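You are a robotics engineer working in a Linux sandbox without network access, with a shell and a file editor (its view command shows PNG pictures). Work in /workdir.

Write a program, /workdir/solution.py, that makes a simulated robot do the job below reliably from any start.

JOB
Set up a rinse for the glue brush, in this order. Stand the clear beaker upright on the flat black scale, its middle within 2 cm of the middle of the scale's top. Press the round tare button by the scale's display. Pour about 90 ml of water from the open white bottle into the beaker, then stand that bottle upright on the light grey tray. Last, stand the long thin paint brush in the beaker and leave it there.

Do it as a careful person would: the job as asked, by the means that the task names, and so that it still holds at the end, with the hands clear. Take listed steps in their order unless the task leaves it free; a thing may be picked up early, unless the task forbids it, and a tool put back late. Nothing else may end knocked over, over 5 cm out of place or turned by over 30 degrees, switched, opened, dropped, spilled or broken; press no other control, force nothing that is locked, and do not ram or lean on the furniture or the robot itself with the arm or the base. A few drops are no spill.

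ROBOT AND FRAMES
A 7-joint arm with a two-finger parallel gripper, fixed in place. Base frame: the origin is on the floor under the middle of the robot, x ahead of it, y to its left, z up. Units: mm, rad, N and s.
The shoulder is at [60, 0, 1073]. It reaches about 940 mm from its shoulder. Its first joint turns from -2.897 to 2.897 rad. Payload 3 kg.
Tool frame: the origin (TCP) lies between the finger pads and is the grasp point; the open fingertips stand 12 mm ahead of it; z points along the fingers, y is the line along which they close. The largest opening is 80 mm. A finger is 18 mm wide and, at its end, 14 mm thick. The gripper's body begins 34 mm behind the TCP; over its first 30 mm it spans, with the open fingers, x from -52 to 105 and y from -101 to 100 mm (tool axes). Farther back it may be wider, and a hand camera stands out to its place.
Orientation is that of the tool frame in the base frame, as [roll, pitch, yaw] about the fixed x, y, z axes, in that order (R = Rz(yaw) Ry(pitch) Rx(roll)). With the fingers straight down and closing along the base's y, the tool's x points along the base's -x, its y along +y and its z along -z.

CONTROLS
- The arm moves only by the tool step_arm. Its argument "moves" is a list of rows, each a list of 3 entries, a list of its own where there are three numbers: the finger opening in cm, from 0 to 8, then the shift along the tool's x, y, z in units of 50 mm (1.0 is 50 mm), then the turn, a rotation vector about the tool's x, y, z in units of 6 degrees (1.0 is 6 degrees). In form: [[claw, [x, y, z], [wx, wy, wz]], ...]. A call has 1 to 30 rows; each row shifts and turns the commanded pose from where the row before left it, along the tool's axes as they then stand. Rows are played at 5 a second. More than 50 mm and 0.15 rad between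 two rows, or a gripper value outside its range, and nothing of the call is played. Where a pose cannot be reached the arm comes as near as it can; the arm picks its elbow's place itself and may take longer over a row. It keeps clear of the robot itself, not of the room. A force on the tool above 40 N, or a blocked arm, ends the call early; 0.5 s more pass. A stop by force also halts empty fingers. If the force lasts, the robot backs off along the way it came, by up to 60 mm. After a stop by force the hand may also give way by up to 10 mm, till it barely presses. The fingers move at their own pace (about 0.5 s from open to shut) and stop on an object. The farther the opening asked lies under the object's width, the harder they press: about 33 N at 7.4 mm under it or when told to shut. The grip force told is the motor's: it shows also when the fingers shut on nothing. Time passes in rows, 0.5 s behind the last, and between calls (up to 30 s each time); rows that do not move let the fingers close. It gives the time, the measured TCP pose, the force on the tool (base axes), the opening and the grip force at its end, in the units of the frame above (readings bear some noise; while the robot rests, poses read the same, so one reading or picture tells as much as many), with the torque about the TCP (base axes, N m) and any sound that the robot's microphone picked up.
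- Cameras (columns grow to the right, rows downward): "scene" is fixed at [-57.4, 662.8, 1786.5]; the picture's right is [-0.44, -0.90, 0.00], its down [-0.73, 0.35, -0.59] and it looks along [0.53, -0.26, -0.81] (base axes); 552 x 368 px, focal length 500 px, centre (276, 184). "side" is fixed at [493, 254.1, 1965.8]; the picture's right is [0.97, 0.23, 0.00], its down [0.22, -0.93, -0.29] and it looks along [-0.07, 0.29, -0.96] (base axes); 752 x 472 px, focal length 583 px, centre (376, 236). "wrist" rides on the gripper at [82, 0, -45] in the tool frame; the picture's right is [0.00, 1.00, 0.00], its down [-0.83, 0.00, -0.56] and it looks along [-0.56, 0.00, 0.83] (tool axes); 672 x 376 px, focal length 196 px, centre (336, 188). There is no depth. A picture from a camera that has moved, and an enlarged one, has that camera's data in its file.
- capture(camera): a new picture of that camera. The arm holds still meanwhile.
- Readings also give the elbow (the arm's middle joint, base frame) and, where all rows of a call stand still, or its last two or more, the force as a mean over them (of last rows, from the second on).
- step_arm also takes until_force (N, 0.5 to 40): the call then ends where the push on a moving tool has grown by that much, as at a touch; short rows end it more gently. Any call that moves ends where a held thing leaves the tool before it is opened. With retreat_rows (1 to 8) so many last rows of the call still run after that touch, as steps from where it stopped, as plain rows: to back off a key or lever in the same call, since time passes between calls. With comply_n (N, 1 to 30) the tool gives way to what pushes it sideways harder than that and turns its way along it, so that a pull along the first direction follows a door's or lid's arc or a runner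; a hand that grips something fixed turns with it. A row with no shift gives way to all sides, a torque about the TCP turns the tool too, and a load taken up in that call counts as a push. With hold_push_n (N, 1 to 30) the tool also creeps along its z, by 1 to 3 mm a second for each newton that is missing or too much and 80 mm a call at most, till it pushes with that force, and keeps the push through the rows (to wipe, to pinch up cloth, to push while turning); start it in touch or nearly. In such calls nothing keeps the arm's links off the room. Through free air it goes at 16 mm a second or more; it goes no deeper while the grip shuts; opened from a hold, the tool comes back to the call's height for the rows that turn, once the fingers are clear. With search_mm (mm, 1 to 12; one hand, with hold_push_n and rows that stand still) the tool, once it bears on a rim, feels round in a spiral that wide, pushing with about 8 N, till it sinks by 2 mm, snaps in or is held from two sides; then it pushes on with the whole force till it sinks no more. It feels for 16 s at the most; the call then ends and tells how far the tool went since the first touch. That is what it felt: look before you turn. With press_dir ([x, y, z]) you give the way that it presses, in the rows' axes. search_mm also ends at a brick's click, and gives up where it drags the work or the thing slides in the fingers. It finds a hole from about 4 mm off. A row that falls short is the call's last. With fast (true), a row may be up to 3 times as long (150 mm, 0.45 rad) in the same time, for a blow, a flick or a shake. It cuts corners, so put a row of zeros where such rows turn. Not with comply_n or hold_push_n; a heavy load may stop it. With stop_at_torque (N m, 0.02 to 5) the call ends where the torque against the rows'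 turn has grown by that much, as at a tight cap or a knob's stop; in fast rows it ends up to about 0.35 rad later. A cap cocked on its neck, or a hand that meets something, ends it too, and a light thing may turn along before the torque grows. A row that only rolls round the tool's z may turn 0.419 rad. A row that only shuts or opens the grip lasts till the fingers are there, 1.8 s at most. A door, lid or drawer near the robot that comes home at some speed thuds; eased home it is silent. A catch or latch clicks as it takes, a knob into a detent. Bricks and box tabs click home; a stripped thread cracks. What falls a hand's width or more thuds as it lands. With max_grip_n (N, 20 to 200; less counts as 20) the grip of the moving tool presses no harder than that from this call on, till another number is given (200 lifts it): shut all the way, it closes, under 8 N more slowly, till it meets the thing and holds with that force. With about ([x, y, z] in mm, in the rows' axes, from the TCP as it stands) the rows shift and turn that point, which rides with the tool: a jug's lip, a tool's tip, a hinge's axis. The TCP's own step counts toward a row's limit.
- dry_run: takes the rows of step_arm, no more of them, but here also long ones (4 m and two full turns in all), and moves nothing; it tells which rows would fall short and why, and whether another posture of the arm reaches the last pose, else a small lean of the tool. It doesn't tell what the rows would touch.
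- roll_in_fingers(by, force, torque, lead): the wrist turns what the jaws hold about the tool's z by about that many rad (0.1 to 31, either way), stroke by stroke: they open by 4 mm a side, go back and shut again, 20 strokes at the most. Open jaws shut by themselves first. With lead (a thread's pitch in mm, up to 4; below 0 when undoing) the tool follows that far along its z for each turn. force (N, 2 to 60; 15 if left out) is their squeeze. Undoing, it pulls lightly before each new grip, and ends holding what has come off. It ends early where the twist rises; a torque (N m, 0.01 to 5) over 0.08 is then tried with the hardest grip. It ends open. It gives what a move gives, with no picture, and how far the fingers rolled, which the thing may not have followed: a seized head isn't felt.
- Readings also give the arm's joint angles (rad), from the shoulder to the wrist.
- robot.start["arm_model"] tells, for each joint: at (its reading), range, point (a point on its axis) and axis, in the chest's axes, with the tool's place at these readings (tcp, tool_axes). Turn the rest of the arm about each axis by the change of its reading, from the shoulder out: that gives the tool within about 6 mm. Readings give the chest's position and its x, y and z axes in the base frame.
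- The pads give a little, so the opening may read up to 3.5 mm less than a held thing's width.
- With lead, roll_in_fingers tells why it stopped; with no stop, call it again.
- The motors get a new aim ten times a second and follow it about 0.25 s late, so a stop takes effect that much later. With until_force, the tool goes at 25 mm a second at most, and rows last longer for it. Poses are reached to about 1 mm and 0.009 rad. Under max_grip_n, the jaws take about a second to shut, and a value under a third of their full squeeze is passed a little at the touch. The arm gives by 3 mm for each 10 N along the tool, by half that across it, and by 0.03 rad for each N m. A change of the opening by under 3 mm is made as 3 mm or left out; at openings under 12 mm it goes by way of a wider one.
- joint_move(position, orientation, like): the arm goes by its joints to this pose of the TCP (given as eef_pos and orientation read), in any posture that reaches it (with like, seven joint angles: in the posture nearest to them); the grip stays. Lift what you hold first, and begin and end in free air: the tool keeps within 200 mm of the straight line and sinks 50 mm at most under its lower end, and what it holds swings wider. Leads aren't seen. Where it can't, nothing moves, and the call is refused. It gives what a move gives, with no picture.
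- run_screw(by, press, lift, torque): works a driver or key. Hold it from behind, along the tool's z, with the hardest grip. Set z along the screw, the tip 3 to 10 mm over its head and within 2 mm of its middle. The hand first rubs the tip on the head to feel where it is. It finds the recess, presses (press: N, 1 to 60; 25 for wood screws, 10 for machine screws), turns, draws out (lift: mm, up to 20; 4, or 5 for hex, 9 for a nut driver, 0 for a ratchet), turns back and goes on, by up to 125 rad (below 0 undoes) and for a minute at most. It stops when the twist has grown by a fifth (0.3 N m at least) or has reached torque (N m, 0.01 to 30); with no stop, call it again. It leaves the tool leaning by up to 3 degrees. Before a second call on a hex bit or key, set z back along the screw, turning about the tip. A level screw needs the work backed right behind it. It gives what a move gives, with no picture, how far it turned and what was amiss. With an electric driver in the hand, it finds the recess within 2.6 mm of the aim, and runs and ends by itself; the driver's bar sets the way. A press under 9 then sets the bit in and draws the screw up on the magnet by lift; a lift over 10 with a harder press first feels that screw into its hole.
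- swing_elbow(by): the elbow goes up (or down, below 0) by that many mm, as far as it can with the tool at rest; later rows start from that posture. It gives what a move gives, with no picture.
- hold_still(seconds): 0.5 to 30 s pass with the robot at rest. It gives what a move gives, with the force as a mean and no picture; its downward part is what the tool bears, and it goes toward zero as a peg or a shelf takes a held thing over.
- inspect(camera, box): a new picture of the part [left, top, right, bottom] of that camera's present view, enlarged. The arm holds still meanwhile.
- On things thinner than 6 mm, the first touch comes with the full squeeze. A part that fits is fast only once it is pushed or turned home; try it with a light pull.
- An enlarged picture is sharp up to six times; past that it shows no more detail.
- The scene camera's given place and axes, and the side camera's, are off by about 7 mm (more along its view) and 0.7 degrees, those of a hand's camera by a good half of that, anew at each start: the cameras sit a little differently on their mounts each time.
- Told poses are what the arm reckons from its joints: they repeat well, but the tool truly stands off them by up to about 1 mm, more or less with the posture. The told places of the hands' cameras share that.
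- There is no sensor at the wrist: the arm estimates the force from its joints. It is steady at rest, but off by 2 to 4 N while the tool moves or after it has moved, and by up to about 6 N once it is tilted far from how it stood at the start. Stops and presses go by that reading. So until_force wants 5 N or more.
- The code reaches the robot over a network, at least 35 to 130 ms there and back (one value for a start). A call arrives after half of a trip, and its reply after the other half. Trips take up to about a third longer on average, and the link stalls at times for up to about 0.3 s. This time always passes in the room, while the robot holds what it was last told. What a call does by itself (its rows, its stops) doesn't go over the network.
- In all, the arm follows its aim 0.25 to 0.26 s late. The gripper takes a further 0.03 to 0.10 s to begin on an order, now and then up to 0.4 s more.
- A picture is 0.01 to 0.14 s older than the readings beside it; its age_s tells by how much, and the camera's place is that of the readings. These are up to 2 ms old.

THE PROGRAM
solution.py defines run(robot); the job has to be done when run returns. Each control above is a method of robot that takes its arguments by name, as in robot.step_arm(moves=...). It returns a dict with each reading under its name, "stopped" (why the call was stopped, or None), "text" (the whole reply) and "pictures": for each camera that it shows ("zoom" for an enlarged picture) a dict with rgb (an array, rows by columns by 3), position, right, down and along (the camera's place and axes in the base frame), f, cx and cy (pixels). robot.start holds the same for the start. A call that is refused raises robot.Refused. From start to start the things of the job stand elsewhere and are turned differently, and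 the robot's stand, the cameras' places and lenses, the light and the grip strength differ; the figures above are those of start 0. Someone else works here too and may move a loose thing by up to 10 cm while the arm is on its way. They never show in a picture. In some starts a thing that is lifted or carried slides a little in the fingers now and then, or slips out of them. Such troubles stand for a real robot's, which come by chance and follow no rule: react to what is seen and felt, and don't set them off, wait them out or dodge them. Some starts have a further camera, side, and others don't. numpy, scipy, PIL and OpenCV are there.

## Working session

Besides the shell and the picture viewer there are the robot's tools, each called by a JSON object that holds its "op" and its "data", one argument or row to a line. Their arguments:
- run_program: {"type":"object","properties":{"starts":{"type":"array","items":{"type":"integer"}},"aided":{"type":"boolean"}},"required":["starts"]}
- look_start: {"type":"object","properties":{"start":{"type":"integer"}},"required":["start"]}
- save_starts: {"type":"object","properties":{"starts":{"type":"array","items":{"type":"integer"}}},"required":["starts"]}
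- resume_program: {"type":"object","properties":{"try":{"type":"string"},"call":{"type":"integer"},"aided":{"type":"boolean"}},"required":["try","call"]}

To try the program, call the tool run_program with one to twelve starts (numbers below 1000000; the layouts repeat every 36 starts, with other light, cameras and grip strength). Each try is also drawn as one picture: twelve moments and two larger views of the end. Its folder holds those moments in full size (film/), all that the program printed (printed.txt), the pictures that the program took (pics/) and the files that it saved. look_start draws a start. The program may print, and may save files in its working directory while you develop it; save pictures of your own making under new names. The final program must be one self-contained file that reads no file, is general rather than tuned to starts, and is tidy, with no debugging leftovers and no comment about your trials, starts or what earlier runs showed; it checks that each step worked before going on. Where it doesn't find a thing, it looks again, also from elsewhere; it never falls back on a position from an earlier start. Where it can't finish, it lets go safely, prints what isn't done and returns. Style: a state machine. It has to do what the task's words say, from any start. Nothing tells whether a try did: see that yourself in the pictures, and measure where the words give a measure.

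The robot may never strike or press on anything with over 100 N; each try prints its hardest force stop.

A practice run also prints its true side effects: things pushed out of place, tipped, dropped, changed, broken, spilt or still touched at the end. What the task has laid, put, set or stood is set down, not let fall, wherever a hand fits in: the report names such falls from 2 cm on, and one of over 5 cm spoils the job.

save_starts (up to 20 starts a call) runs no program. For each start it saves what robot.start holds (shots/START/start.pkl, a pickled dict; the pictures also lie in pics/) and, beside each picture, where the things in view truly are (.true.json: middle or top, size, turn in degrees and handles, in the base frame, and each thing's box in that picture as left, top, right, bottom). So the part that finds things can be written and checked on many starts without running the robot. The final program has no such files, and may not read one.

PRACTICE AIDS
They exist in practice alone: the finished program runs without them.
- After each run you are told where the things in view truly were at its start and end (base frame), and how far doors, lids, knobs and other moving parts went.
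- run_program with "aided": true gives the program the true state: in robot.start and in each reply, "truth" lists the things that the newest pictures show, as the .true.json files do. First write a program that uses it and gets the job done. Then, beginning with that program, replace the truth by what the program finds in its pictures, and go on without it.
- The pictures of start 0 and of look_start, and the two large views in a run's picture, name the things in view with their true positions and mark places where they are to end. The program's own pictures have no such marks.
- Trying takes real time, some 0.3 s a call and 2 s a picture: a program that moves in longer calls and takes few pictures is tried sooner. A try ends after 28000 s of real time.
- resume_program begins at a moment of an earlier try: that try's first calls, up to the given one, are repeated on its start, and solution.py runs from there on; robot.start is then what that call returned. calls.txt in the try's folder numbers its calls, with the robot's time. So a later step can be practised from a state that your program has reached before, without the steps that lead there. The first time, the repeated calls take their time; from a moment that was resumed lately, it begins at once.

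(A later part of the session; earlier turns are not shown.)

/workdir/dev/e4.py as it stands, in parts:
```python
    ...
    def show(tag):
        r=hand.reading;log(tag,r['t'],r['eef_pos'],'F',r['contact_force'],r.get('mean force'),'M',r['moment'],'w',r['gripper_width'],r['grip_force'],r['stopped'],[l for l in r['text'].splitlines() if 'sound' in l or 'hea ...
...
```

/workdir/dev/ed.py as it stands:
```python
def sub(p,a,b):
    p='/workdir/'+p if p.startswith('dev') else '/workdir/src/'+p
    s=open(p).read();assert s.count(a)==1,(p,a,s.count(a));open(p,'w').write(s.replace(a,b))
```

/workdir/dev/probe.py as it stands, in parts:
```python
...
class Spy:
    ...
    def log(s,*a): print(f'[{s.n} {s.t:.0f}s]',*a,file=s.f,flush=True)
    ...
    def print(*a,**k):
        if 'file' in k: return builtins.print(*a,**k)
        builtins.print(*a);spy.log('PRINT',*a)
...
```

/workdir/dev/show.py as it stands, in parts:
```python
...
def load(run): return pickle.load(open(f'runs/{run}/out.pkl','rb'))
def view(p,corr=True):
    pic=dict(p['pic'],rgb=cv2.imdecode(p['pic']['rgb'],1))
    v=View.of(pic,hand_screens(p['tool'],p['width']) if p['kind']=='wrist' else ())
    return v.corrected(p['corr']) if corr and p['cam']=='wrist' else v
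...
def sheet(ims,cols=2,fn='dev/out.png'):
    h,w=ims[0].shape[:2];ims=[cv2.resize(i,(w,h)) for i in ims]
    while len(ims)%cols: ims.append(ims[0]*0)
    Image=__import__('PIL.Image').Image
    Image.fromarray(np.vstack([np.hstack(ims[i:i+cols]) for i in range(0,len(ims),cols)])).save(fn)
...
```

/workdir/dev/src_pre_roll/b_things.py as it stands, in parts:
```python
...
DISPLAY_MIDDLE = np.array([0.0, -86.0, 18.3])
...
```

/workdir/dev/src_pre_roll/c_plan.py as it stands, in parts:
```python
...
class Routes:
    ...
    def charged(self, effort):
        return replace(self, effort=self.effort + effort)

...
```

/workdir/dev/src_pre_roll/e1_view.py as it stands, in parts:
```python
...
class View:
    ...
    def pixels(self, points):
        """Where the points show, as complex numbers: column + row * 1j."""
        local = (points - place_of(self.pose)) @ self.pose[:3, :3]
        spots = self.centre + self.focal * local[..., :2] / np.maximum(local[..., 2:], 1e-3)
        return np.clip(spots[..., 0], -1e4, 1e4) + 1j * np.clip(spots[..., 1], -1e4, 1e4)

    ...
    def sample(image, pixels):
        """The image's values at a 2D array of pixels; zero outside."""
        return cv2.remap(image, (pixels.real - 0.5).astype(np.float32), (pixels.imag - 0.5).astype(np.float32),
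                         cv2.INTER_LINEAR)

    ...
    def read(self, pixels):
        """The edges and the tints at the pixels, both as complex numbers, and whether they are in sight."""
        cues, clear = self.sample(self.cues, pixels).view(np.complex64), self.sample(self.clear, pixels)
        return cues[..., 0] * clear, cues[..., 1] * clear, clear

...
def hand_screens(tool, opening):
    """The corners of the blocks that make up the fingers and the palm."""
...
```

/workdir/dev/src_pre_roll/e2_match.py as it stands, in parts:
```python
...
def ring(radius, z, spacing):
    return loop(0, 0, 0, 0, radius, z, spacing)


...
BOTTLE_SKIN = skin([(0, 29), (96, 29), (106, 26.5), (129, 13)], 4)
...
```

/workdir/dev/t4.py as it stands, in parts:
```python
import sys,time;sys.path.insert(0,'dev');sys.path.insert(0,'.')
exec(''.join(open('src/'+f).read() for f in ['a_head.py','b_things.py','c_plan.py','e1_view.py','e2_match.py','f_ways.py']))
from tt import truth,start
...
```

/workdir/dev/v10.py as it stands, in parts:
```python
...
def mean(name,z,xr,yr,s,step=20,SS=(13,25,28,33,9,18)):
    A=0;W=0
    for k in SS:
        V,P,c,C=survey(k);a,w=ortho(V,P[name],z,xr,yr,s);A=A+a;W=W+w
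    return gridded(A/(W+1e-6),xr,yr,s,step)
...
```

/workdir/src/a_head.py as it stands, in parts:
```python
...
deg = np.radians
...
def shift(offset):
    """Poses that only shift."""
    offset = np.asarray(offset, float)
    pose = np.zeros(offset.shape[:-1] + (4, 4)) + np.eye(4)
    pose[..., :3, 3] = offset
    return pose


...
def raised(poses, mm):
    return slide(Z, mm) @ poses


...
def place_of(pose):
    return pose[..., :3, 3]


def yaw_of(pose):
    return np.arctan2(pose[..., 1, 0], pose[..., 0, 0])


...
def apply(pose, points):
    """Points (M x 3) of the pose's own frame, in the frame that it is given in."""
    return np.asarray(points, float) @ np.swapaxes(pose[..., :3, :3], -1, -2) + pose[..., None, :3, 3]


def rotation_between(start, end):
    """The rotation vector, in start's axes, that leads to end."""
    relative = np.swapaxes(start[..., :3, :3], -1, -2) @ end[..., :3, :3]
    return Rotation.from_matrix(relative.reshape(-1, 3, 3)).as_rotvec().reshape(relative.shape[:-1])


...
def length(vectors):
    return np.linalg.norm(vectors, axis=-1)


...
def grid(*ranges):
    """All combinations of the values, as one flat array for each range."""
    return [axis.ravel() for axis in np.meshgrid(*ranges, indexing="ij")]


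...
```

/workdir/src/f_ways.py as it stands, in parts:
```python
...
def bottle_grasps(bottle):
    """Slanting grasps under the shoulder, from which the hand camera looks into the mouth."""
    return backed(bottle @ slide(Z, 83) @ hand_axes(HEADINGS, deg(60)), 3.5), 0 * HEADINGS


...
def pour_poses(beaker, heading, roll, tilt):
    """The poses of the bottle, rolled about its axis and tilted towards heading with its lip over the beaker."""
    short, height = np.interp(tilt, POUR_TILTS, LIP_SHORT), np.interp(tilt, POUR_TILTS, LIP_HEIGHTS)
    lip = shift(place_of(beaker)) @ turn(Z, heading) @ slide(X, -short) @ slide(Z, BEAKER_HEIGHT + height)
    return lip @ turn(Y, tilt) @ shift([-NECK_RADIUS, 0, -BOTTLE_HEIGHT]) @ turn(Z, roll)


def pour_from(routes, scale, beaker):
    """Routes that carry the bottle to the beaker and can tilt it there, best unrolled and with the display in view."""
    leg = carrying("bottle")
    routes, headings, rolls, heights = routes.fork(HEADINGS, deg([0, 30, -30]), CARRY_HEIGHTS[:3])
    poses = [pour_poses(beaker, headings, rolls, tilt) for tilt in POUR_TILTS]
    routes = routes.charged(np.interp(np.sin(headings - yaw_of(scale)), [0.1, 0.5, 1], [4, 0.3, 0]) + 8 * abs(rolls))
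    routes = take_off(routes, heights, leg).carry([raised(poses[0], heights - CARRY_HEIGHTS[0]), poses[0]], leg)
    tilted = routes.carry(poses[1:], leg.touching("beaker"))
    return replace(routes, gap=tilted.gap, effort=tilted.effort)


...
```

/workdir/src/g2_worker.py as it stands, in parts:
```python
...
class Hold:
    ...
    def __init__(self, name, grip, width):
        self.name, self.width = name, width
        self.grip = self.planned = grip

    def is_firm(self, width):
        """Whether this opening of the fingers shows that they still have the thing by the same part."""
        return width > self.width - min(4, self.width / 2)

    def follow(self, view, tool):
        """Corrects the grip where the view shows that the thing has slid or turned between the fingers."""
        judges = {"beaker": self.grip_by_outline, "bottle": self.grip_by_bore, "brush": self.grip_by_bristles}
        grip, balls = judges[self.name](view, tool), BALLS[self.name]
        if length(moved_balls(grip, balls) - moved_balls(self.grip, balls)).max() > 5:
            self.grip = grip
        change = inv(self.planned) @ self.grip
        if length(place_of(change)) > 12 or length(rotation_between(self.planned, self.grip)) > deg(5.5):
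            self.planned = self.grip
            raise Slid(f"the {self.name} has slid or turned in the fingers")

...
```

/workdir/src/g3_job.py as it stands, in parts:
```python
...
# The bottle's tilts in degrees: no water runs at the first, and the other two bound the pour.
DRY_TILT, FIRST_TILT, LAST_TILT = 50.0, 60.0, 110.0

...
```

{"op": "run_program", "data": {
  "starts": [407205,21,31,9,27,30,11,28],
  "aided": true
}}

```text
start 407205: the program ran to its end; ended at 339 s after 292 calls; force stops 0; side effects: none; picture: runs/042_start407205/film.png
truly, at the start (base frame, mm): beaker middle [483.0, 402.0, 938.0], turned -112.0 degrees; bench scale middle [722.0, 402.0, 909.0], turned -53.0 degrees; bench scale tare button middle [686.0, 307.0, 919.0], slid to -0.0 (shut 0.0, open 2.0); rinse water bottle middle [489.0, 207.0, 974.0], turned -146.0 degrees; parts tray middle [341.0, 522.0, 905.0], turned -155.0 degrees; small paint brush middle [110.0, 601.0, 905.0], turned 180.0 degrees; lid middle [552.0, 127.0, 908.0], turned -45.0 degrees
truly, at the end (base frame, mm): beaker middle [722.0, 402.0, 956.0], turned -42.0 degrees; bench scale middle [722.0, 402.0, 909.0], turned -53.0 degrees; bench scale tare button middle [686.0, 307.0, 919.0], slid to -0.0 (shut 0.0, open 2.0); rinse water bottle middle [342.0, 522.0, 981.0], turned -85.0 degrees; parts tray middle [341.0, 522.0, 905.0], turned -155.0 degrees; small paint brush middle [749.0, 378.0, 1018.0], turned 139.0 degrees; lid middle [552.0, 127.0, 908.0], turned -45.0 degrees; purple start button middle [622.0, 608.0, 1015.0], slid to -0.0 (shut 0.0, open 3.0); cure time dial middle [559.0, 672.0, 1019.0], turned to 0.0 degrees (shut 0.0, open 110.0); curing drawer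 middle [584.0, 633.0, 927.0], slid to 0.0 (shut 0.0, open 115.0)
truly, parts that move: bench scale tare button slides from 0 (shut) to 2 (open) mm: -0 at the start, -0 to 1.5 on the way, -0 at the end; purple start button slides from 0 (shut) to 3 (open) mm: -0 at the start, -0 to -0 on the way, -0 at the end; cure time dial turns from 0 (shut) to 110 (open) degrees: 0 at the start, 0 to 0 on the way, 0 at the end; red emergency stop button slides from 0 (shut) to 6 (open) mm: 0 at the start, 0 to 0 on the way, 0 at the end; main switch turns from 0 (shut) to 90 (open) degrees: 90 at the start, 90 to 90 on the way, 90 at the end; curing drawer slides from 0 (shut) to 115 (open) mm: 0 at the start, 0 to 0 on the way, 0 at the end; conveyor switch turns from 0 (shut) to 70 (open) degrees: 0 at the start, 0 to 0 on the way, 0 at the end; blue reset button slides from 0 (shut) to 3 (open) mm: -0 at the start, -0 to -0 on the way, -0 at the end
take_beaker: the beaker isn't where it was
poured 93.2 g
all done

start 21: the program ran to its end; ended at 282 s after 255 calls; force stops 0; side effects: none; picture: runs/042_start21/film.png
truly, at the start (base frame, mm): beaker middle [404.0, 284.0, 938.0], turned -28.0 degrees; bench scale middle [508.0, 436.0, 909.0], turned -55.0 degrees; bench scale tare button middle [469.0, 341.0, 919.0], slid to -0.0 (shut 0.0, open 2.0); rinse water bottle middle [284.0, 369.0, 974.0], turned -121.0 degrees; parts tray middle [209.0, 547.0, 905.0], turned -97.0 degrees; small paint brush middle [124.0, 477.0, 905.0], turned -45.0 degrees
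truly, at the end (base frame, mm): beaker middle [513.0, 439.0, 956.0], turned -9.0 degrees; bench scale middle [508.0, 436.0, 909.0], turned -55.0 degrees; bench scale tare button middle [469.0, 341.0, 919.0], slid to -0.0 (shut 0.0, open 2.0); rinse water bottle middle [212.0, 547.0, 981.0], turned -91.0 degrees; parts tray middle [209.0, 547.0, 905.0], turned -97.0 degrees; small paint brush middle [478.0, 430.0, 1018.0], turned 11.0 degrees; purple start button middle [587.0, 643.0, 1015.0], slid to -0.0 (shut 0.0, open 3.0); cure time dial middle [523.0, 707.0, 1019.0], turned to 0.0 degrees (shut 0.0, open 110.0); lid middle [516.0, 163.0, 908.0], turned -45.0 degrees; curing drawer middle [548.0, 668.0, 927.0], slid to 0.0 (shut 0.0, open 115.0); red emergency stop button middle [285.0, 702.0, 965.0], slid to 0.0 (shut 0.0, open 6.0); main switch middle [334.0, 737.0, 954.0], turned to 90.0 degrees (shut 0.0, open 90.0)
truly, parts that move: bench scale tare button slides from 0 (shut) to 2 (open) mm: -0 at the start, -0 to 1.5 on the way, -0 at the end; purple start button slides from 0 (shut) to 3 (open) mm: -0 at the start, -0 to -0 on the way, -0 at the end; cure time dial turns from 0 (shut) to 110 (open) degrees: 0 at the start, 0 to 0 on the way, 0 at the end; red emergency stop button slides from 0 (shut) to 6 (open) mm: 0 at the start, 0 to 0 on the way, 0 at the end; curing drawer slides from 0 (shut) to 115 (open) mm: 0 at the start, 0 to 0 on the way, 0 at the end; main switch turns from 0 (shut) to 90 (open) degrees: 90 at the start, 90 to 90 on the way, 90 at the end; conveyor switch turns from 0 (shut) to 70 (open) degrees: 0 at the start, 0 to 0 on the way, 0 at the end; blue reset button slides from 0 (shut) to 3 (open) mm: -0 at the start, -0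 to -0 on the way, -0 at the end
poured 92.7 g
all done

start 31: the program ran to its end; ended at 316 s after 275 calls; force stops 0; side effects: none; picture: runs/042_start31/film.png
truly, at the start (base frame, mm): beaker middle [390.0, 583.0, 938.0], turned 60.0 degrees; bench scale middle [640.0, 371.0, 909.0], turned -66.0 degrees; bench scale tare button middle [583.0, 286.0, 919.0], slid to -0.0 (shut 0.0, open 2.0); rinse water bottle middle [390.0, 262.0, 974.0], turned -139.0 degrees; parts tray middle [316.0, 480.0, 905.0], turned -15.0 degrees; small paint brush middle [155.0, 448.0, 905.0], turned 120.0 degrees; lid middle [516.0, 163.0, 908.0], turned -45.0 degrees
truly, at the end (base frame, mm): beaker middle [639.0, 372.0, 956.0], turned 42.0 degrees; bench scale middle [640.0, 371.0, 909.0], turned -66.0 degrees; bench scale tare button middle [583.0, 286.0, 919.0], slid to -0.0 (shut 0.0, open 2.0); rinse water bottle middle [315.0, 480.0, 981.0], turned -90.0 degrees; parts tray middle [316.0, 480.0, 905.0], turned -15.0 degrees; small paint brush middle [667.0, 351.0, 1018.0], turned 141.0 degrees; lid middle [516.0, 163.0, 908.0], turned -45.0 degrees; purple start button middle [587.0, 643.0, 1015.0], slid to -0.0 (shut 0.0, open 3.0); cure time dial middle [523.0, 707.0, 1019.0], turned to 0.0 degrees (shut 0.0, open 110.0)
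truly, parts that move: bench scale tare button slides from 0 (shut) to 2 (open) mm: -0 at the start, -0 to 1.5 on the way, -0 at the end; purple start button slides from 0 (shut) to 3 (open) mm: -0 at the start, -0 to -0 on the way, -0 at the end; cure time dial turns from 0 (shut) to 110 (open) degrees: 0 at the start, 0 to 0 on the way, 0 at the end; curing drawer slides from 0 (shut) to 115 (open) mm: 0 at the start, 0 to 0 on the way, 0 at the end; red emergency stop button slides from 0 (shut) to 6 (open) mm: 0 at the start, 0 to 0 on the way, 0 at the end; main switch turns from 0 (shut) to 90 (open) degrees: 90 at the start, 90 to 90 on the way, 90 at the end; conveyor switch turns from 0 (shut) to 70 (open) degrees: 0 at the start, 0 to 0 on the way, 0 at the end; blue reset button slides from 0 (shut) to 3 (open) mm: -0 at the start, -0 to -0 on the way, -0 at the end
take_beaker: the beaker isn't where it was
poured 93.0 g
all done

start 9: the program ran to its end; ended at 314 s after 282 calls; force stops 0; side effects: none; picture: runs/042_start9/film.png
truly, at the start (base frame, mm): beaker middle [483.0, 402.0, 938.0], turned -112.0 degrees; bench scale middle [722.0, 402.0, 909.0], turned -53.0 degrees; bench scale tare button middle [686.0, 307.0, 919.0], slid to -0.0 (shut 0.0, open 2.0); rinse water bottle middle [489.0, 207.0, 974.0], turned -146.0 degrees; parts tray middle [341.0, 522.0, 905.0], turned -155.0 degrees; small paint brush middle [110.0, 601.0, 905.0], turned 180.0 degrees; lid middle [552.0, 127.0, 908.0], turned -45.0 degrees
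truly, at the end (base frame, mm): beaker middle [716.0, 406.0, 956.0], turned -82.0 degrees; bench scale middle [722.0, 402.0, 909.0], turned -53.0 degrees; bench scale tare button middle [686.0, 307.0, 919.0], slid to -0.0 (shut 0.0, open 2.0); rinse water bottle middle [341.0, 520.0, 981.0], turned -100.0 degrees; parts tray middle [341.0, 522.0, 905.0], turned -155.0 degrees; small paint brush middle [744.0, 384.0, 1018.0], turned 140.0 degrees; lid middle [552.0, 127.0, 908.0], turned -45.0 degrees; purple start button middle [622.0, 608.0, 1015.0], slid to -0.0 (shut 0.0, open 3.0); cure time dial middle [559.0, 672.0, 1019.0], turned to 0.0 degrees (shut 0.0, open 110.0); curing drawer middle [584.0, 633.0, 927.0], slid to 0.0 (shut 0.0, open 115.0)
truly, parts that move: bench scale tare button slides from 0 (shut) to 2 (open) mm: -0 at the start, -0 to 1.5 on the way, -0 at the end; purple start button slides from 0 (shut) to 3 (open) mm: -0 at the start, -0 to -0 on the way, -0 at the end; cure time dial turns from 0 (shut) to 110 (open) degrees: 0 at the start, 0 to 0 on the way, 0 at the end; curing drawer slides from 0 (shut) to 115 (open) mm: 0 at the start, 0 to 0 on the way, 0 at the end; red emergency stop button slides from 0 (shut) to 6 (open) mm: 0 at the start, 0 to 0 on the way, 0 at the end; main switch turns from 0 (shut) to 90 (open) degrees: 90 at the start, 90 to 90 on the way, 90 at the end; conveyor switch turns from 0 (shut) to 70 (open) degrees: 0 at the start, 0 to 0 on the way, 0 at the end; blue reset button slides from 0 (shut) to 3 (open) mm: -0 at the start, -0 to -0 on the way, -0 at the end
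poured 90.4 g
all done

start 27: the program ran to its end; ended at 351 s after 304 calls; force stops 0; side effects: none; picture: runs/042_start27/film.png
truly, at the start (base frame, mm): beaker middle [356.0, 365.0, 938.0], turned -34.0 degrees; bench scale middle [705.0, 418.0, 909.0], turned -28.0 degrees; bench scale tare button middle [713.0, 316.0, 919.0], slid to -0.0 (shut 0.0, open 2.0); rinse water bottle middle [478.0, 424.0, 974.0], turned 41.0 degrees; parts tray middle [332.0, 544.0, 905.0], turned -45.0 degrees; small paint brush middle [173.0, 524.0, 905.0], turned 169.0 degrees; lid middle [552.0, 127.0, 908.0], turned -45.0 degrees
truly, at the end (base frame, mm): beaker middle [707.0, 418.0, 956.0], turned -45.0 degrees; bench scale middle [705.0, 418.0, 909.0], turned -28.0 degrees; bench scale tare button middle [713.0, 316.0, 919.0], slid to -0.0 (shut 0.0, open 2.0); rinse water bottle middle [333.0, 544.0, 981.0], turned 61.0 degrees; parts tray middle [332.0, 544.0, 905.0], turned -45.0 degrees; small paint brush middle [738.0, 400.0, 1018.0], turned 151.0 degrees; lid middle [552.0, 127.0, 908.0], turned -45.0 degrees; purple start button middle [622.0, 608.0, 1015.0], slid to -0.0 (shut 0.0, open 3.0); cure time dial middle [559.0, 672.0, 1019.0], turned to 0.0 degrees (shut 0.0, open 110.0); curing drawer middle [584.0, 633.0, 927.0], slid to 0.0 (shut 0.0, open 115.0)
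truly, parts that move: bench scale tare button slides from 0 (shut) to 2 (open) mm: -0 at the start, -0 to 1.5 on the way, -0 at the end; purple start button slides from 0 (shut) to 3 (open) mm: -0 at the start, -0 to -0 on the way, -0 at the end; cure time dial turns from 0 (shut) to 110 (open) degrees: 0 at the start, 0 to 0 on the way, 0 at the end; curing drawer slides from 0 (shut) to 115 (open) mm: 0 at the start, 0 to 0 on the way, 0 at the end; red emergency stop button slides from 0 (shut) to 6 (open) mm: 0 at the start, 0 to 0 on the way, 0 at the end; main switch turns from 0 (shut) to 90 (open) degrees: 90 at the start, 90 to 90 on the way, 90 at the end; conveyor switch turns from 0 (shut) to 70 (open) degrees: 0 at the start, 0 to 0 on the way, 0 at the end; blue reset button slides from 0 (shut) to 3 (open) mm: -0 at the start, -0 to -0 on the way, -0 at the end
take_beaker: the beaker isn't where it was
poured 90.5 g
all done

start 30: the program ran to its end; ended at 497 s after 406 calls; force stops 0; side effects: none; picture: runs/042_start30/film.png
truly, at the start (base frame, mm): beaker middle [574.0, 511.0, 938.0], turned -11.0 degrees; bench scale middle [723.0, 352.0, 909.0], turned 2.0 degrees; bench scale tare button middle [781.0, 268.0, 919.0], slid to -0.0 (shut 0.0, open 2.0); rinse water bottle middle [526.0, 262.0, 974.0], turned 129.0 degrees; parts tray middle [133.0, 611.0, 905.0], turned -36.0 degrees; small paint brush middle [156.0, 439.0, 905.0], turned -45.0 degrees; red emergency stop button middle [320.0, 667.0, 965.0], slid to 0.0 (shut 0.0, open 6.0); main switch middle [369.0, 701.0, 954.0], turned to 90.0 degrees (shut 0.0, open 90.0); blue reset button middle [267.0, 727.0, 950.0], slid to -0.0 (shut 0.0, open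 3.0)
truly, at the end (base frame, mm): beaker middle [723.0, 346.0, 956.0], turned -32.0 degrees; bench scale middle [723.0, 352.0, 909.0], turned 2.0 degrees; bench scale tare button middle [781.0, 268.0, 919.0], slid to -0.0 (shut 0.0, open 2.0); rinse water bottle middle [131.0, 611.0, 980.0], turned -125.0 degrees; parts tray middle [133.0, 611.0, 905.0], turned -36.0 degrees; small paint brush middle [718.0, 382.0, 1018.0], turned -79.0 degrees; lid middle [552.0, 127.0, 908.0], turned -45.0 degrees; purple start button middle [622.0, 608.0, 1015.0], slid to -0.0 (shut 0.0, open 3.0); cure time dial middle [559.0, 672.0, 1019.0], turned to 0.0 degrees (shut 0.0, open 110.0)
truly, parts that move: bench scale tare button slides from 0 (shut) to 2 (open) mm: -0 at the start, -0 to 1.5 on the way, -0 at the end; red emergency stop button slides from 0 (shut) to 6 (open) mm: 0 at the start, 0 to 0 on the way, 0 at the end; main switch turns from 0 (shut) to 90 (open) degrees: 90 at the start, 90 to 90 on the way, 90 at the end; blue reset button slides from 0 (shut) to 3 (open) mm: -0 at the start, -0 to -0 on the way, -0 at the end; purple start button slides from 0 (shut) to 3 (open) mm: -0 at the start, -0 to -0 on the way, -0 at the end; cure time dial turns from 0 (shut) to 110 (open) degrees: 0 at the start, 0 to 0 on the way, 0 at the end; curing drawer slides from 0 (shut) to 115 (open) mm: 0 at the start, 0 to 0 on the way, 0 at the end; conveyor switch turns from 0 (shut) to 70 (open) degrees: 0 at the start, 0 to 0 on the way, 0 at the end
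pour: the bottle has slid or turned in the fingers
recover: the arm stopped short (stopped in row 3: the held thing left the tool; the commanded pose is now the measured one)
pour: the scale isn't where it was
poured 88.4 g
all done

start 11: the program ran to its end; ended at 339 s after 296 calls; force stops 0; side effects: none; picture: runs/042_start11/film.png
truly, at the start (base frame, mm): beaker middle [459.0, 395.0, 938.0], turned -138.0 degrees; bench scale middle [713.0, 295.0, 909.0], turned -43.0 degrees; bench scale tare button middle [694.0, 195.0, 919.0], slid to -0.0 (shut 0.0, open 2.0); rinse water bottle middle [497.0, 209.0, 974.0], turned -145.0 degrees; parts tray middle [162.0, 451.0, 905.0], turned 45.0 degrees; small paint brush middle [-2.0, 571.0, 905.0], turned 101.0 degrees; lid middle [516.0, 92.0, 908.0], turned -45.0 degrees
truly, at the end (base frame, mm): beaker middle [713.0, 295.0, 956.0], turned -168.0 degrees; bench scale middle [713.0, 295.0, 909.0], turned -43.0 degrees; bench scale tare button middle [694.0, 195.0, 919.0], slid to -0.0 (shut 0.0, open 2.0); rinse water bottle middle [163.0, 452.0, 981.0], turned -105.0 degrees; parts tray middle [162.0, 451.0, 905.0], turned 45.0 degrees; small paint brush middle [698.0, 328.0, 1018.0], turned -66.0 degrees; lid middle [516.0, 92.0, 908.0], turned -45.0 degrees; purple start button middle [587.0, 573.0, 1015.0], slid to -0.0 (shut 0.0, open 3.0); cure time dial middle [523.0, 637.0, 1019.0], turned to 0.0 degrees (shut 0.0, open 110.0)
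truly, parts that move: bench scale tare button slides from 0 (shut) to 2 (open) mm: -0 at the start, -0 to 1.5 on the way, -0 at the end; purple start button slides from 0 (shut) to 3 (open) mm: -0 at the start, -0 to -0 on the way, -0 at the end; cure time dial turns from 0 (shut) to 110 (open) degrees: 0 at the start, 0 to 0 on the way, 0 at the end; curing drawer slides from 0 (shut) to 115 (open) mm: 0 at the start, 0 to 0 on the way, 0 at the end; red emergency stop button slides from 0 (shut) to 6 (open) mm: 0 at the start, 0 to 0 on the way, 0 at the end; main switch turns from 0 (shut) to 90 (open) degrees: 90 at the start, 90 to 90 on the way, 90 at the end; conveyor switch turns from 0 (shut) to 70 (open) degrees: 0 at the start, 0 to 0 on the way, 0 at the end; blue reset button slides from 0 (shut) to 3 (open) mm: -0 at the start, -0 to -0 on the way, -0 at the end
poured 91.5 g
all done

start 28: the program ran to its end; ended at 334 s after 284 calls; force stops 0; side effects: none; picture: runs/042_start28/film.png
truly, at the start (base frame, mm): beaker middle [377.0, 667.0, 938.0], turned -1.0 degrees; bench scale middle [569.0, 402.0, 909.0], turned -46.0 degrees; bench scale tare button middle [545.0, 303.0, 919.0], slid to -0.0 (shut 0.0, open 2.0); rinse water bottle middle [482.0, 225.0, 974.0], turned 12.0 degrees; parts tray middle [181.0, 404.0, 905.0], turned 34.0 degrees; small paint brush middle [87.0, 605.0, 905.0], turned 64.0 degrees; red emergency stop button middle [250.0, 667.0, 965.0], slid to 0.0 (shut 0.0, open 6.0); main switch middle [298.0, 701.0, 954.0], turned to 90.0 degrees (shut 0.0, open 90.0); cure time dial middle [488.0, 672.0, 1019.0], turned to 0.0 degrees (shut 0.0, open 110.0); blue reset button middle [197.0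, 727.0, 950.0], slid to -0.0 (shut 0.0, open 3.0); conveyor switch middle [256.0, 744.0, 954.0], turned to 0.0 degrees (shut 0.0, open 70.0); purple start button middle [552.0, 608.0, 1015.0], slid to -0.0 (shut 0.0, open 3.0); black camera button middle [161.0, 762.0, 950.0], slid to -0.0 (shut 0.0, open 3.0); transfer switch middle [214.0, 786.0, 954.0], turned to 0.0 degrees (shut 0.0, open 70.0)
truly, at the end (base frame, mm): beaker middle [569.0, 403.0, 956.0], turned -51.0 degrees; bench scale middle [569.0, 402.0, 909.0], turned -46.0 degrees; bench scale tare button middle [545.0, 303.0, 919.0], slid to -0.0 (shut 0.0, open 2.0); rinse water bottle middle [182.0, 404.0, 981.0], turned 42.0 degrees; parts tray middle [181.0, 404.0, 905.0], turned 34.0 degrees; small paint brush middle [537.0, 420.0, 1018.0], turned -30.0 degrees; purple start button middle [552.0, 608.0, 1015.0], slid to -0.0 (shut 0.0, open 3.0); cure time dial middle [488.0, 672.0, 1019.0], turned to 0.0 degrees (shut 0.0, open 110.0); lid middle [481.0, 127.0, 908.0], turned -45.0 degrees; curing drawer middle [513.0, 633.0, 927.0], slid to 0.0 (shut 0.0, open 115.0)
truly, parts that move: bench scale tare button slides from 0 (shut) to 2 (open) mm: -0 at the start, -0 to 1.5 on the way, -0 at the end; red emergency stop button slides from 0 (shut) to 6 (open) mm: 0 at the start, 0 to 0 on the way, 0 at the end; main switch turns from 0 (shut) to 90 (open) degrees: 90 at the start, 90 to 90 on the way, 90 at the end; cure time dial turns from 0 (shut) to 110 (open) degrees: 0 at the start, 0 to 0 on the way, 0 at the end; blue reset button slides from 0 (shut) to 3 (open) mm: -0 at the start, -0 to -0 on the way, -0 at the end; conveyor switch turns from 0 (shut) to 70 (open) degrees: 0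 at the start, 0 to 0 on the way, 0 at the end; purple start button slides from 0 (shut) to 3 (open) mm: -0 at the start, -0 to -0 on the way, -0 at the end; black camera button slides from 0 (shut) to 3 (open) mm: -0 at the start, -0 to -0 on the way, -0 at the end
poured 89.1 g
all done
```

```bash
cd /workdir; grep -v "  watch\|  find" runs/042_start30/log.txt | cut -c1-190 | grep -v "  grams [0-9]" | sed -n 8,60p; grep -H "TRUTH MOVED\|TRUE SLIDE\|FOLLOWED" runs/042_*/log.txt | grep -v start30 | cut -c10-170
```

```text
[55 97s] heard: click
[57 98s] STATE take_bottle cpu 34
[68 145s] STATE pour cpu 79
[70 147s]   FOLLOWED bottle [  0.   -5.6 -37.5] [-1.5 -1.4 -0.1] err [-0.3 -1.3  1.1] tilt 2.1/1
[70 147s] PRINT pour: the bottle has slid or turned in the fingers
[70 147s] STATE recover cpu 80
[71 150s] TRUE SLIDE bottle [-18.8  -3.9  13.2] total [-18.8  -3.9  13.2] tilt 0 z 986.0 w 25.2
[71 150s] STOP step_arm stopped in row 3: the held thing left the tool; the commanded pose is now the measured one [527.9, 260.0, 1057.9] [-0.5, -4.3, -2.0] 25.2
[71 150s] PRINT recover: the arm stopped short (stopped in row 3: the held thing left the tool; the commanded pose is now the measured one)
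[71 150s] STATE recover cpu 81
[73 153s] STOP step_arm stopped in row 9: the force on the tool changed by as much as was asked; the commanded pose now lies on the ro [527.7, 260.4, 1045.7] [0.2, -3.3, 0.7] 25.2
[85 169s]   locate  scale 0.66 True
[85 169s]   locate  beaker 0.46 True
[85 169s]   errs beaker [-0.3  1.5] scale [-0.3  0.5] -0.1 bottle [-0.8 -0.5] tray [-1.  -0.5] 0.0 brush [-0.5  1. ] -0.6 corr [5.7 0.8 1.1]
[85 169s] STATE take_bottle cpu 82
[95 196s] STATE pour cpu 96
[119 214s]   grams None scene 62.5
[123 215s]   grams None scene 58.5
[127 216s]   grams None scene 50.0
[131 218s]   grams None scene 25.0
[135 220s]   grams None scene 0.0
[136 222s] PRINT pour: the scale isn't where it was
[136 222s] STATE recover cpu 100
[145 235s] STOP step_arm stopped in row 26: the force on the tool changed by as much as was asked; the commanded pose now lies on the r [649.4, 167.1, 985.7] [-2.3, -3.7, -1.4] 58.7
[157 252s]   locate  scale 0.68 True
[157 252s]   locate  bottle 0.54 True
[157 252s]   locate  beaker 0.46 True
[166 264s]   locate  scale 0.70 True
[166 264s]   locate  bottle 0.58 True
[166 264s]   locate  beaker 0.53 True
[166 264s]   errs beaker [-0.3  1.5] scale [-0.3  0.5] -0.1 bottle [-0.4  1.6] tray [-1.  -0.5] 0.0 brush [-0.5  1. ] -0.6 corr [5.7 0.8 1.1]
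[166 264s] STATE take_bottle cpu 104
[176 306s] STATE pour cpu 132
[242 345s]   grams None wrist 84.5
[254 351s]   grams None wrist 88.3
[266 357s]   grams None wrist 90.2
[281 363s]   grams None wrist 91.3
[287 372s] PRINT poured 88.4 g
[287 372s] STATE place_bottle cpu 140
[320 400s] STOP step_arm stopped in row 25: the force on the tool changed by as much as was asked; the commanded pose now lies on the r [135.5, 609.3, 991.4] [-1.9, -3.2, 2.3] 57.6
[333 417s]   locate  tray 0.33 True
[333 417s]   locate  bottle 0.54 True
[333 417s]   locate  brush 0.29 True
[333 417s] STATE take_brush cpu 144
[343 438s] STATE place_brush cpu 151
[370 457s] TRUE SLIDE brush [ 2.1  0.2 -0.6] total [ 2.1  0.2 -0.6] tilt 27 z 1089.0 w 6.5
[385 469s] TRUTH MOVED beaker [723.0, 351.0, 956.0] -31.0 -> [724.0, 346.0, 956.0] -32.0 tilt 0
[387 472s] STATE check cpu 154
[397 485s]   locate  tray 0.33 True
[397 485s]   locate  bottle 0.54 True
[406 496s]   locate  scale 0.66 True
[406 496s]   locate  beaker 0.41 True
[406 496s]   locate  brush 0.21/0.25 True
start21/log.txt:[35 70s] TRUE SLIDE beaker [-0.1 -1.1  9.1] total [-0.1 -1.1  9.1] tilt 1 z 967.0 w 58.0
start21/log.txt:[38 72s]   FOLLOWED beaker [ 3.  0. -7.] [0. 0. 0.] err [ 0.5 -2.1  1.8] tilt 0.3/1
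start21/log.txt:[215 240s] TRUE SLIDE brush [-0.5 -0.4  2.2] total [-0.5 -0.4  2.2] tilt 15 z 1069.0 w 5.3
start21/log.txt:[234 256s] TRUTH MOVED beaker [508.0, 438.0, 956.0] -9.0 -> [513.0, 439.0, 956.0] -9.0 tilt 0
start27/log.txt:[24 58s] TRUTH MOVED beaker [356.0, 365.0, 938.0] -34.0 -> [429.0, 325.0, 938.0] -35.0 tilt 0
start31/log.txt:[24 60s] TRUTH MOVED beaker [390.0, 583.0, 938.0] 60.0 -> [468.0, 524.0, 938.0] 62.0 tilt 0
start407205/log.txt:[24 64s] TRUTH MOVED beaker [483.0, 402.0, 938.0] -112.0 -> [426.0, 460.0, 938.0] -112.0 tilt 0
start9/log.txt:[240 268s] TRUE SLIDE brush [ 1.7 -0.8  1.5] total [ 1.7 -0.8  1.5] tilt 3 z 1084.0 w 6.0
start9/log.txt:[261 284s] TRUTH MOVED beaker [722.0, 403.0, 956.0] -82.0 -> [717.0, 406.0, 956.0] -82.0 tilt 0
```

```bash
cd /workdir; cat src/e3_display.py; cat > dev/x23.py <<'E'
exec(open('dev/show.py').read().split("if __name__")[0])
P=load('042_start30')
S=[p for p in P if 110<=p['n']<=135]
for p in S: print(p['n'],p['cam'],p['kind'],end=' | ')
ims=[cv2.resize(view(p).rgb,(560,320)) for p in S if p['n'] in (113,117,118,119,122,123,126,127,130,131,134,135)]
sheet(ims,3)
E
python dev/x23.py
```

```text
# ------------------------------------------------------- reading the display

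DIGITS = """
....++.... .......... ....++.... ....++.... .......... .......... ....+++... .......... ...++++... ....++....
..+####+.. ...+##+... ..######.. ..######.. .....###+. .########. ..+#####.. +########. ..######.. ..#####+..
.+##++##+. .+####+... .###++###. .###++###. ....+###+. .###+++++. .+##++##+. +########. .###++###. .###++##+.
.##+..+##. .##+##+... .##+..+##. +##+..+##. ...+####.. .##+...... .##+..+++. ......+##. .##+..+##. +##+..+##.
.##+..+##. .+..##+... ......+##. ......+##. ...##.##+. .##+...... .##....... ......##.. .##+..+##. +##...+##.
+##...+##. ....##+... ......###. ......##+. ..+#+.##.. .##+###+.. +##.++++.. .....##+.. .+##..##+. +##...+##+
+##....##. ....##+... .....+##.. ...+###+.. ..##..##+. .#######+. +#######+. ....+##... ..+####+.. .##+..+##+
+##....##. ....##+... ....###+.. ...+####.. .##...##+. .+++..+##+ +###..+##. ....##+... .+##++##+. .+#######+
.##....##. ....##+... ...###.... ......+##. +#+...##+. .......##+ +##+...##+ ...+##.... .##+..+##. ..+##++##.
.##+..+##. ....##+... ..###..... .......##+ ########## .......##+ .##+...##+ ...+#+.... +##....##+ ......+##.
.##+..+##. ....##+... .+##...... +##....##+ ++++++###+ +##...+##+ .##+..+##. ...##+.... +##....##+ .++...+##.
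.+##++##+. .+++###+++ +###+####. .###++###. ......##+. .###++###. .+##++###. ...##..... .###..+##. .###++##+.
..+####+.. .########+ +########+ .+######+. ......##+. .+######.. ..+#####.. ..+##..... .+######+. ..#####+..
...+++.... .......... ....+..... ...++++... .......... ...++++... ....+++... ....+..... ...++++... ...+++....
"""
INK = np.float32([[".+#".index(sign) for sign in "".join(row.split())] for row in DIGITS.strip().splitlines()])
GLYPHS = np.hsplit(INK, 10)

# The text shrinks to fit the display: a digit's width and where each digit begins. The last one counts tenths.
TEXT_LAYOUTS = [(12.05, (0, 18.1)), (10.05, (0, 10.05, 25.15)), (8.35, (0, 8.35, 16.7, 29.35))]


def read_display(view, scale):
    """The grams that the scale's display shows in this view, or None if they can't be read for sure."""
    readings = []
    for width, starts in TEXT_LAYOUTS:
        cell = width / 20
        x, y = np.meshgrid(np.arange(-55, 55, cell), np.arange(35, -35, -cell))
        pixels = view.pixels(apply(scale, DISPLAY_MIDDLE + np.dstack([x, y, 0 * x])))
        green = cv2.GaussianBlur(view.sample(view.rgb[..., 1] + np.float32(1), pixels), None, 0.5) + 1
        blank = cv2.morphologyEx(green, cv2.MORPH_CLOSE, np.ones((13, 13)))
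        ink = cv2.GaussianBlur(np.tanh((1 - green / blank) / 0.3), None, 0.6)     # evens out the contrast
        glyphs = [cv2.GaussianBlur(cv2.resize(glyph, (20, 28)), None, 0.8) for glyph in GLYPHS]
        matches = np.array([cv2.dilate(cv2.matchTemplate(ink, glyph, cv2.TM_CCOEFF_NORMED), np.ones((3, 3)))
                            for glyph in glyphs])
        columns = np.round(np.array(starts) / cell).astype(int)
        span = matches.shape[2] - columns[-1]
        slots = np.array([matches[:, :, column:column + span] for column in columns]).reshape(len(columns), 10, -1)
        slots = slots[:, :, slots.max(1).mean(0).argmax()]
        second, best = np.sort(slots)[:, -2:].T
        best[-1] += 0.25 * (len(best) > 2)      # after two clear digits, the tenths may be partly hidden
        readings.append((best.min(), (best - second)[:-1].min(), int("".join(map(str, slots.argmax(1)))) / 10))
    match, lead, grams = max(readings)
    return grams if match > 0.8 and lead > 0.02 else None


111 wrist wrist | 113 wrist wrist | 116 wrist wrist | 117 scene zoom | 118 side zoom | 119 wrist zoom | 121 scene zoom | 122 side zoom | 123 wrist zoom | 125 scene zoom | 126 side zoom | 127 wrist zoom | 129 scene zoom | 130 side zoom | 131 wrist zoom | 133 scene zoom | 134 side zoom | 135 wrist zoom | 
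```

View /workdir/dev/out.png

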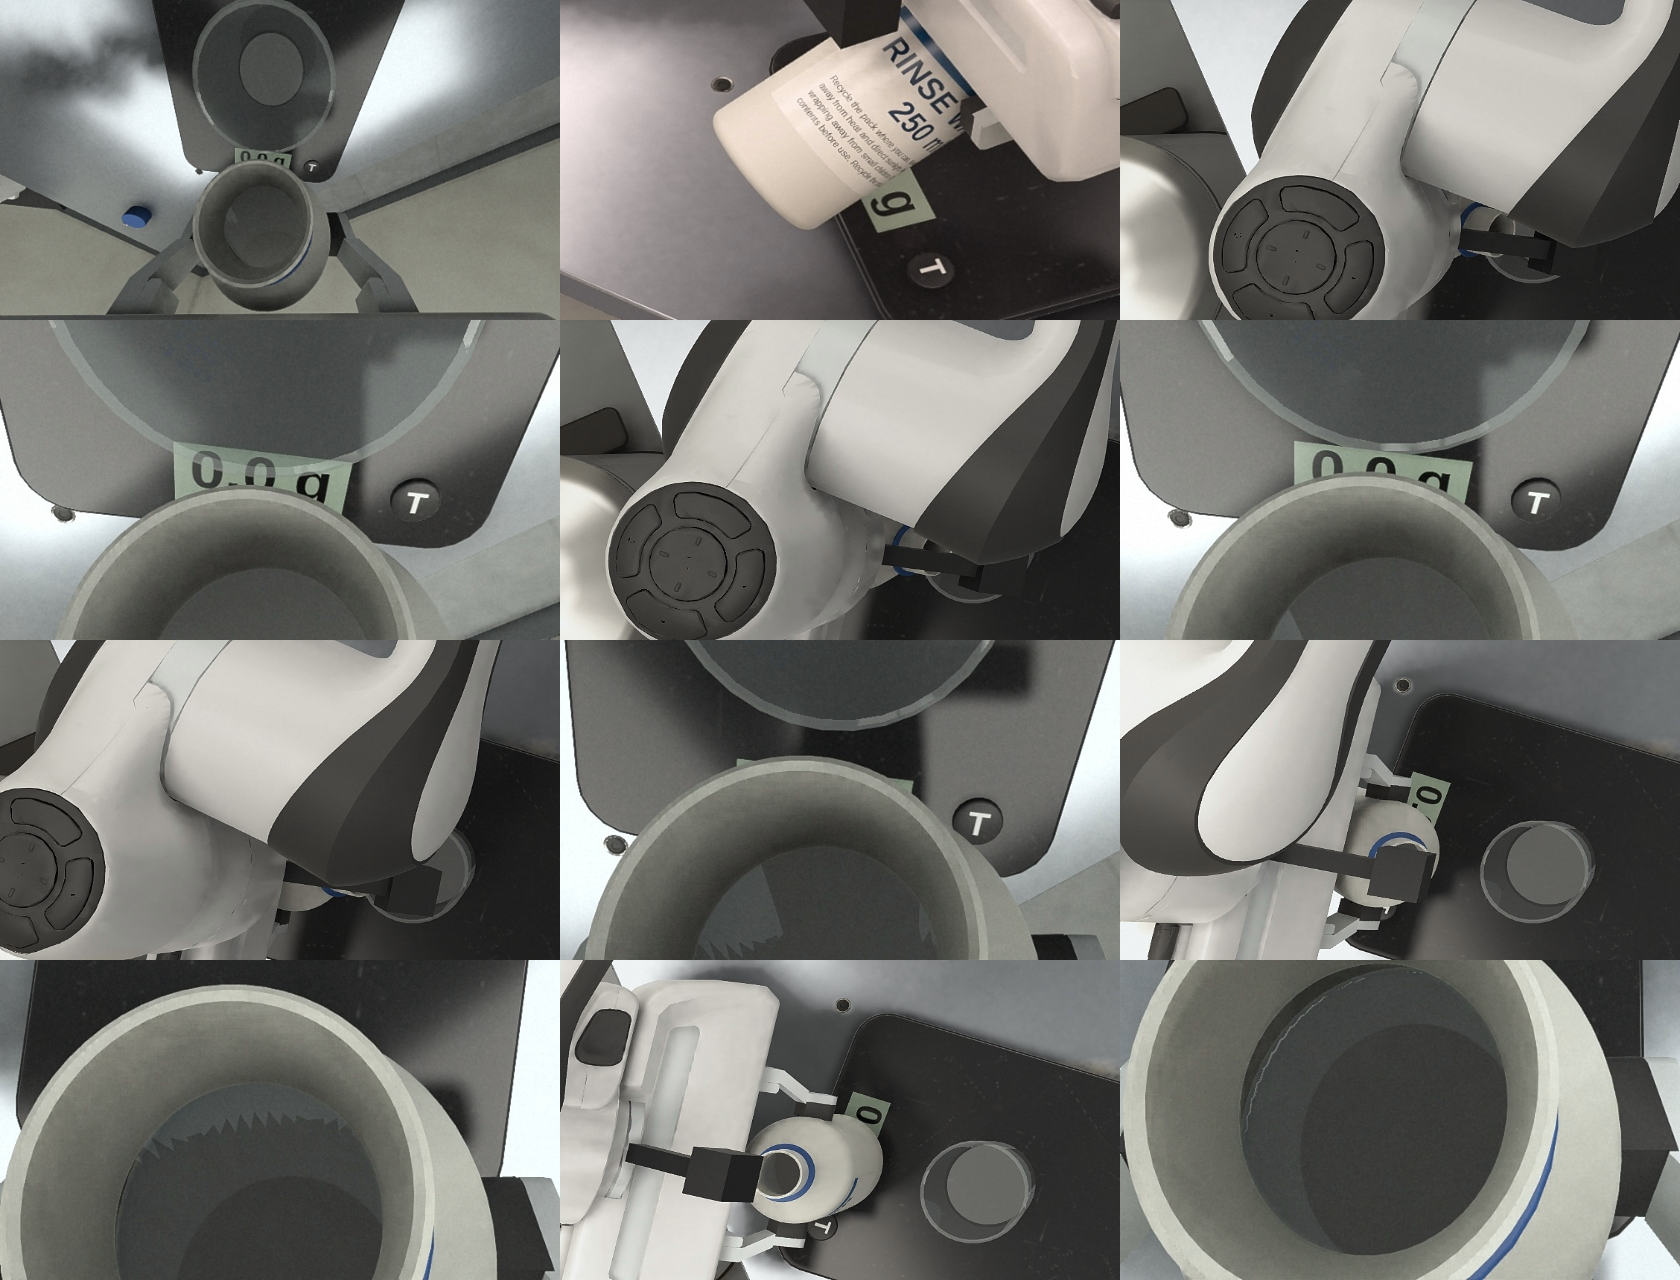

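```bash
cd /workdir; cat > dev/x24.py <<'E'
import glob,re,numpy as np
R=[]
for f in sorted(glob.glob('runs/0[234]*/log.txt')):
    G=[(None if m[1]=='None' else float(m[1]),float(m[2])) for m in re.finditer(r'grams (\S+) \w+ ([\d.]+)',open(f).read())]
    g=[x for x in G if x[0]]
    if g and int(f[5:8])>=21: R.append((g[0][1],g[0][0],g[-1][1],max(x[1] for x in g),f[5:-8]))
R.sort();print(len(R));print(R[:8]);print(R[-3:])
E
python dev/x24.py; cat > dev/x25.py <<'E'
exec(open('dev/show.py').read().split("if __name__")[0])
P=load('042_start30');p=[p for p in P if p['n']==116][0];v=view(p);mount=inv(p['tool'])@v.pose
scale=shift([0,0,900]);beaker=raised(scale,18)
g=bottle_grasps(np.eye(4))[0][0];grip=inv(g)
x,y=grid(np.linspace(-27,12,9),np.linspace(-8,8,5));digits=apply(scale,DISPLAY_MIDDLE+np.c_[x,y,0*x])
tilts=[0,25,50,58,62,65,68,72,76,80,85,90,95,100]
print('    ',*[f'{t:4d}' for t in tilts])
for roll in (0,30):
 for d in range(-90,91,15):
  row=[]
  for t in tilts:
    b=pour_poses(beaker,deg(90+d),deg(roll),deg(t));tool=b@inv(grip)
    w=replace(v,pose=tool@mount,screens=(*hand_screens(tool,58),apply(b,np.vstack([ring(14,148,2)[:,:3],ring(15.2,130,2)[:,:3]])),apply(b,BOTTLE_SKIN[:,:3])))
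    row.append(w.sample(w.clear,w.pixels(digits)[None]).mean())
  print(f'{d:4d}',*[f'{r*100:4.0f}' for r in row])
 print()
E
python dev/x25.py
```

```text
57
[(65.0, 6.2, 60.0, 91.6, '031_start552472'), (65.0, 7.0, 50.0, 94.1, '022_start23'), (65.0, 16.5, 50.0, 89.3, '021_start25'), (75.0, 0.5, 50.0, 85.3, '022_start24'), (80.0, 0.5, 60.0, 89.7, '042_start407205'), (80.0, 0.9, 50.0, 89.4, '024_start41'), (80.0, 1.7, 60.0, 89.5, '042_start31'), (80.0, 2.4, 60.0, 89.4, '040_start32')]
[(85.0, 11.0, 50.0, 93.3, '022_start15'), (87.5, 10.2, 60.0, 96.8, '035_start26'), (87.5, 15.7, 50.0, 95.3, '022_start26')]
        0   25   50   58   62   65   68   72   76   80   85   90   95  100
 -90  100  100  100  100  100  100  100  100   89   78   56   44   22    0
 -75  100  100  100  100  100  100  100  100  100  100  100   93   73   53
 -60   73  100  100  100  100  100  100  100  100  100  100  100  100  100
 -45   25   73  100  100  100  100  100  100  100  100  100  100  100  100
 -30    0   22   69   93  100  100  100  100  100  100  100  100  100  100
 -15    0    0   19   47   64   75   91  100  100  100  100  100  100  100
   0    0    0    0    5   28   48   83  100  100  100  100  100  100  100
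  15    0    0    0   27   55   70   93  100  100  100  100  100  100  100
  30    0    0   48   82   93   98  100  100  100  100  100  100  100  100
  45    0   33   96  100  100  100  100  100  100  100  100  100  100  100
  60    4   83  100  100  100  100  100  100  100  100  100  100   95   70
  75   48  100  100  100  100  100  100  100  100   96   78   60   40   18
  90   93  100  100  100  100  100   89   67   56   44   22   11    0    0

 -90  100  100  100  100  100  100   98   89   71   51   37   18    4    0
 -75   68  100  100  100  100  100  100  100  100   98   89   73   59   42
 -60   18   96  100  100  100  100  100  100  100  100  100  100  100   93
 -45    0   50  100  100  100  100  100  100  100  100  100  100  100  100
 -30    0   11  100  100  100  100  100  100  100  100  100  100  100  100
 -15    0    0   59   92   98  100  100  100  100  100  100  100  100  100
   0    0    0   13   70   92  100  100  100  100  100  100  100  100  100
  15    0    0   16   78   95  100  100  100  100  100  100  100  100  100
  30    0    0   71   98  100  100  100  100  100  100  100  100  100  100
  45    0   47  100  100  100  100  100  100  100  100  100  100  100   98
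  60   13  100  100  100  100  100  100  100  100  100  100   89   69   47
  75   60  100  100  100  100  100  100  100   89   70   56   33   15    0
  90  100  100  100  100   90   78   67   49   33   21    1    0    0    0
```

```bash
cd /workdir; cat > dev/tmp.py <<'E'
exec(open('dev/ed.py').read())
sub('g3_job.py','''50.0, 60.0, 110.0''','''50.0, 70.0, 110.0''')
sub('f_ways.py','''    routes = routes.charged(np.interp(np.sin(headings - yaw_of(scale)), [0.1, 0.5, 1], [4, 0.3, 0]) + 8 * abs(rolls))
''','''    hidden = np.interp(np.sin(headings - yaw_of(scale)), [0.1, 0.5, 0.9, 1], [4, 0.3, 0, 0.4])
    routes = routes.charged(hidden + 8 * abs(rolls))
''')
sub('g2_worker.py','''        self.grip = self.planned = grip

    def is_firm(self, width):
        """Whether this opening of the fingers shows that they still have the thing by the same part."""
        return width > self.width - min(4, self.width / 2)
''','''        self.grip = self.planned = self.taken = grip

    def slide_since(self, grip):
        """How far the fingers have slid on the thing."""
        return length(place_of(inv(self.grip)) - place_of(inv(grip)))

    def is_firm(self, width):
        """Whether the fingers, at this opening, still have the thing by the same part."""
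        return width > self.width - min(4, self.width / 2) and self.slide_since(self.taken) < 28
''')
sub('g2_worker.py','''        change = inv(self.planned) @ self.grip
        if length(place_of(change)) > 12 or length(rotation_between(self.planned, self.grip)) > deg(5.5):
''','''        if self.slide_since(self.planned) > 12 or length(rotation_between(self.planned, self.grip)) > deg(5.5):
''')
E
python dev/tmp.py; cat dev/sab_brush.py dev/sab_rim.py; cat dev/sabmk.py | head -20
```

```text
def SABOTAGE(job,spy):
    done=set();H=Worker.check_hold
    def check_hold(self):
        if self.hold.name=='brush' and spy.state=='place_brush' and np.degrees(tilt_of(self.held_place))>25:
            for k in 'ab':
                if k not in done:
                    done.add(k);spy.log('SABOTAGE',k);raise Trouble('sabotage')
        return H(self)
    Worker.check_hold=check_hold
    P=Worker.put_aside
    def put_aside(self):
        if 'b' in done and 'c' not in done: done.add('c');spy.log('SABOTAGE no way');return False
        return P(self)
    Worker.put_aside=put_aside
    D=detours
    def dt(route,name):
        r=D(route,name);spy.log('detours',len(r));return r
    globals()['detours']=dt
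def SABOTAGE(job,spy):
    done=set()
    W=Job.weigh
    def weigh(self,h):
        g=W(self,h)
        if g>40 and 'a' not in done:
            done.add('a');spy.log('SABOTAGE swivel');self.hold.planned=self.hold.planned@turn(Y,deg(7))
        return g
    Job.weigh=weigh
    S=Worker.set_down
    def set_down(self,spots,look):
        if self.hold.name=='bottle' and self.poured and 'b' not in done:
            done.add('b');spy.log('SABOTAGE rim')
            F=self.hand.feel;t=self.places['tray'];off=shift(t[:3,:3]@[12,30 if job.bearing(place_of(t))>0.9 else 20,0])
            def feel(goal,force,mm=1.5):
                self.hand.move(off@self.hand.aim);self.hand.feel=F
                return F(off@goal,force,mm)
            self.hand.feel=feel
        return S(self,spots,look)
    Worker.set_down=set_down
import sys,pickle
K={}
for a in sys.argv[1:]:
    s,k=a.split(':');st=pickle.load(open(f'shots/{s}/start.pkl','rb'));K[tuple(int(round(v)) for v in st['eef_pos'])]=k
open('solution.py','a').write(f'KINDS={K!r}\n'+open('dev/sab.py').read());print(K)
```

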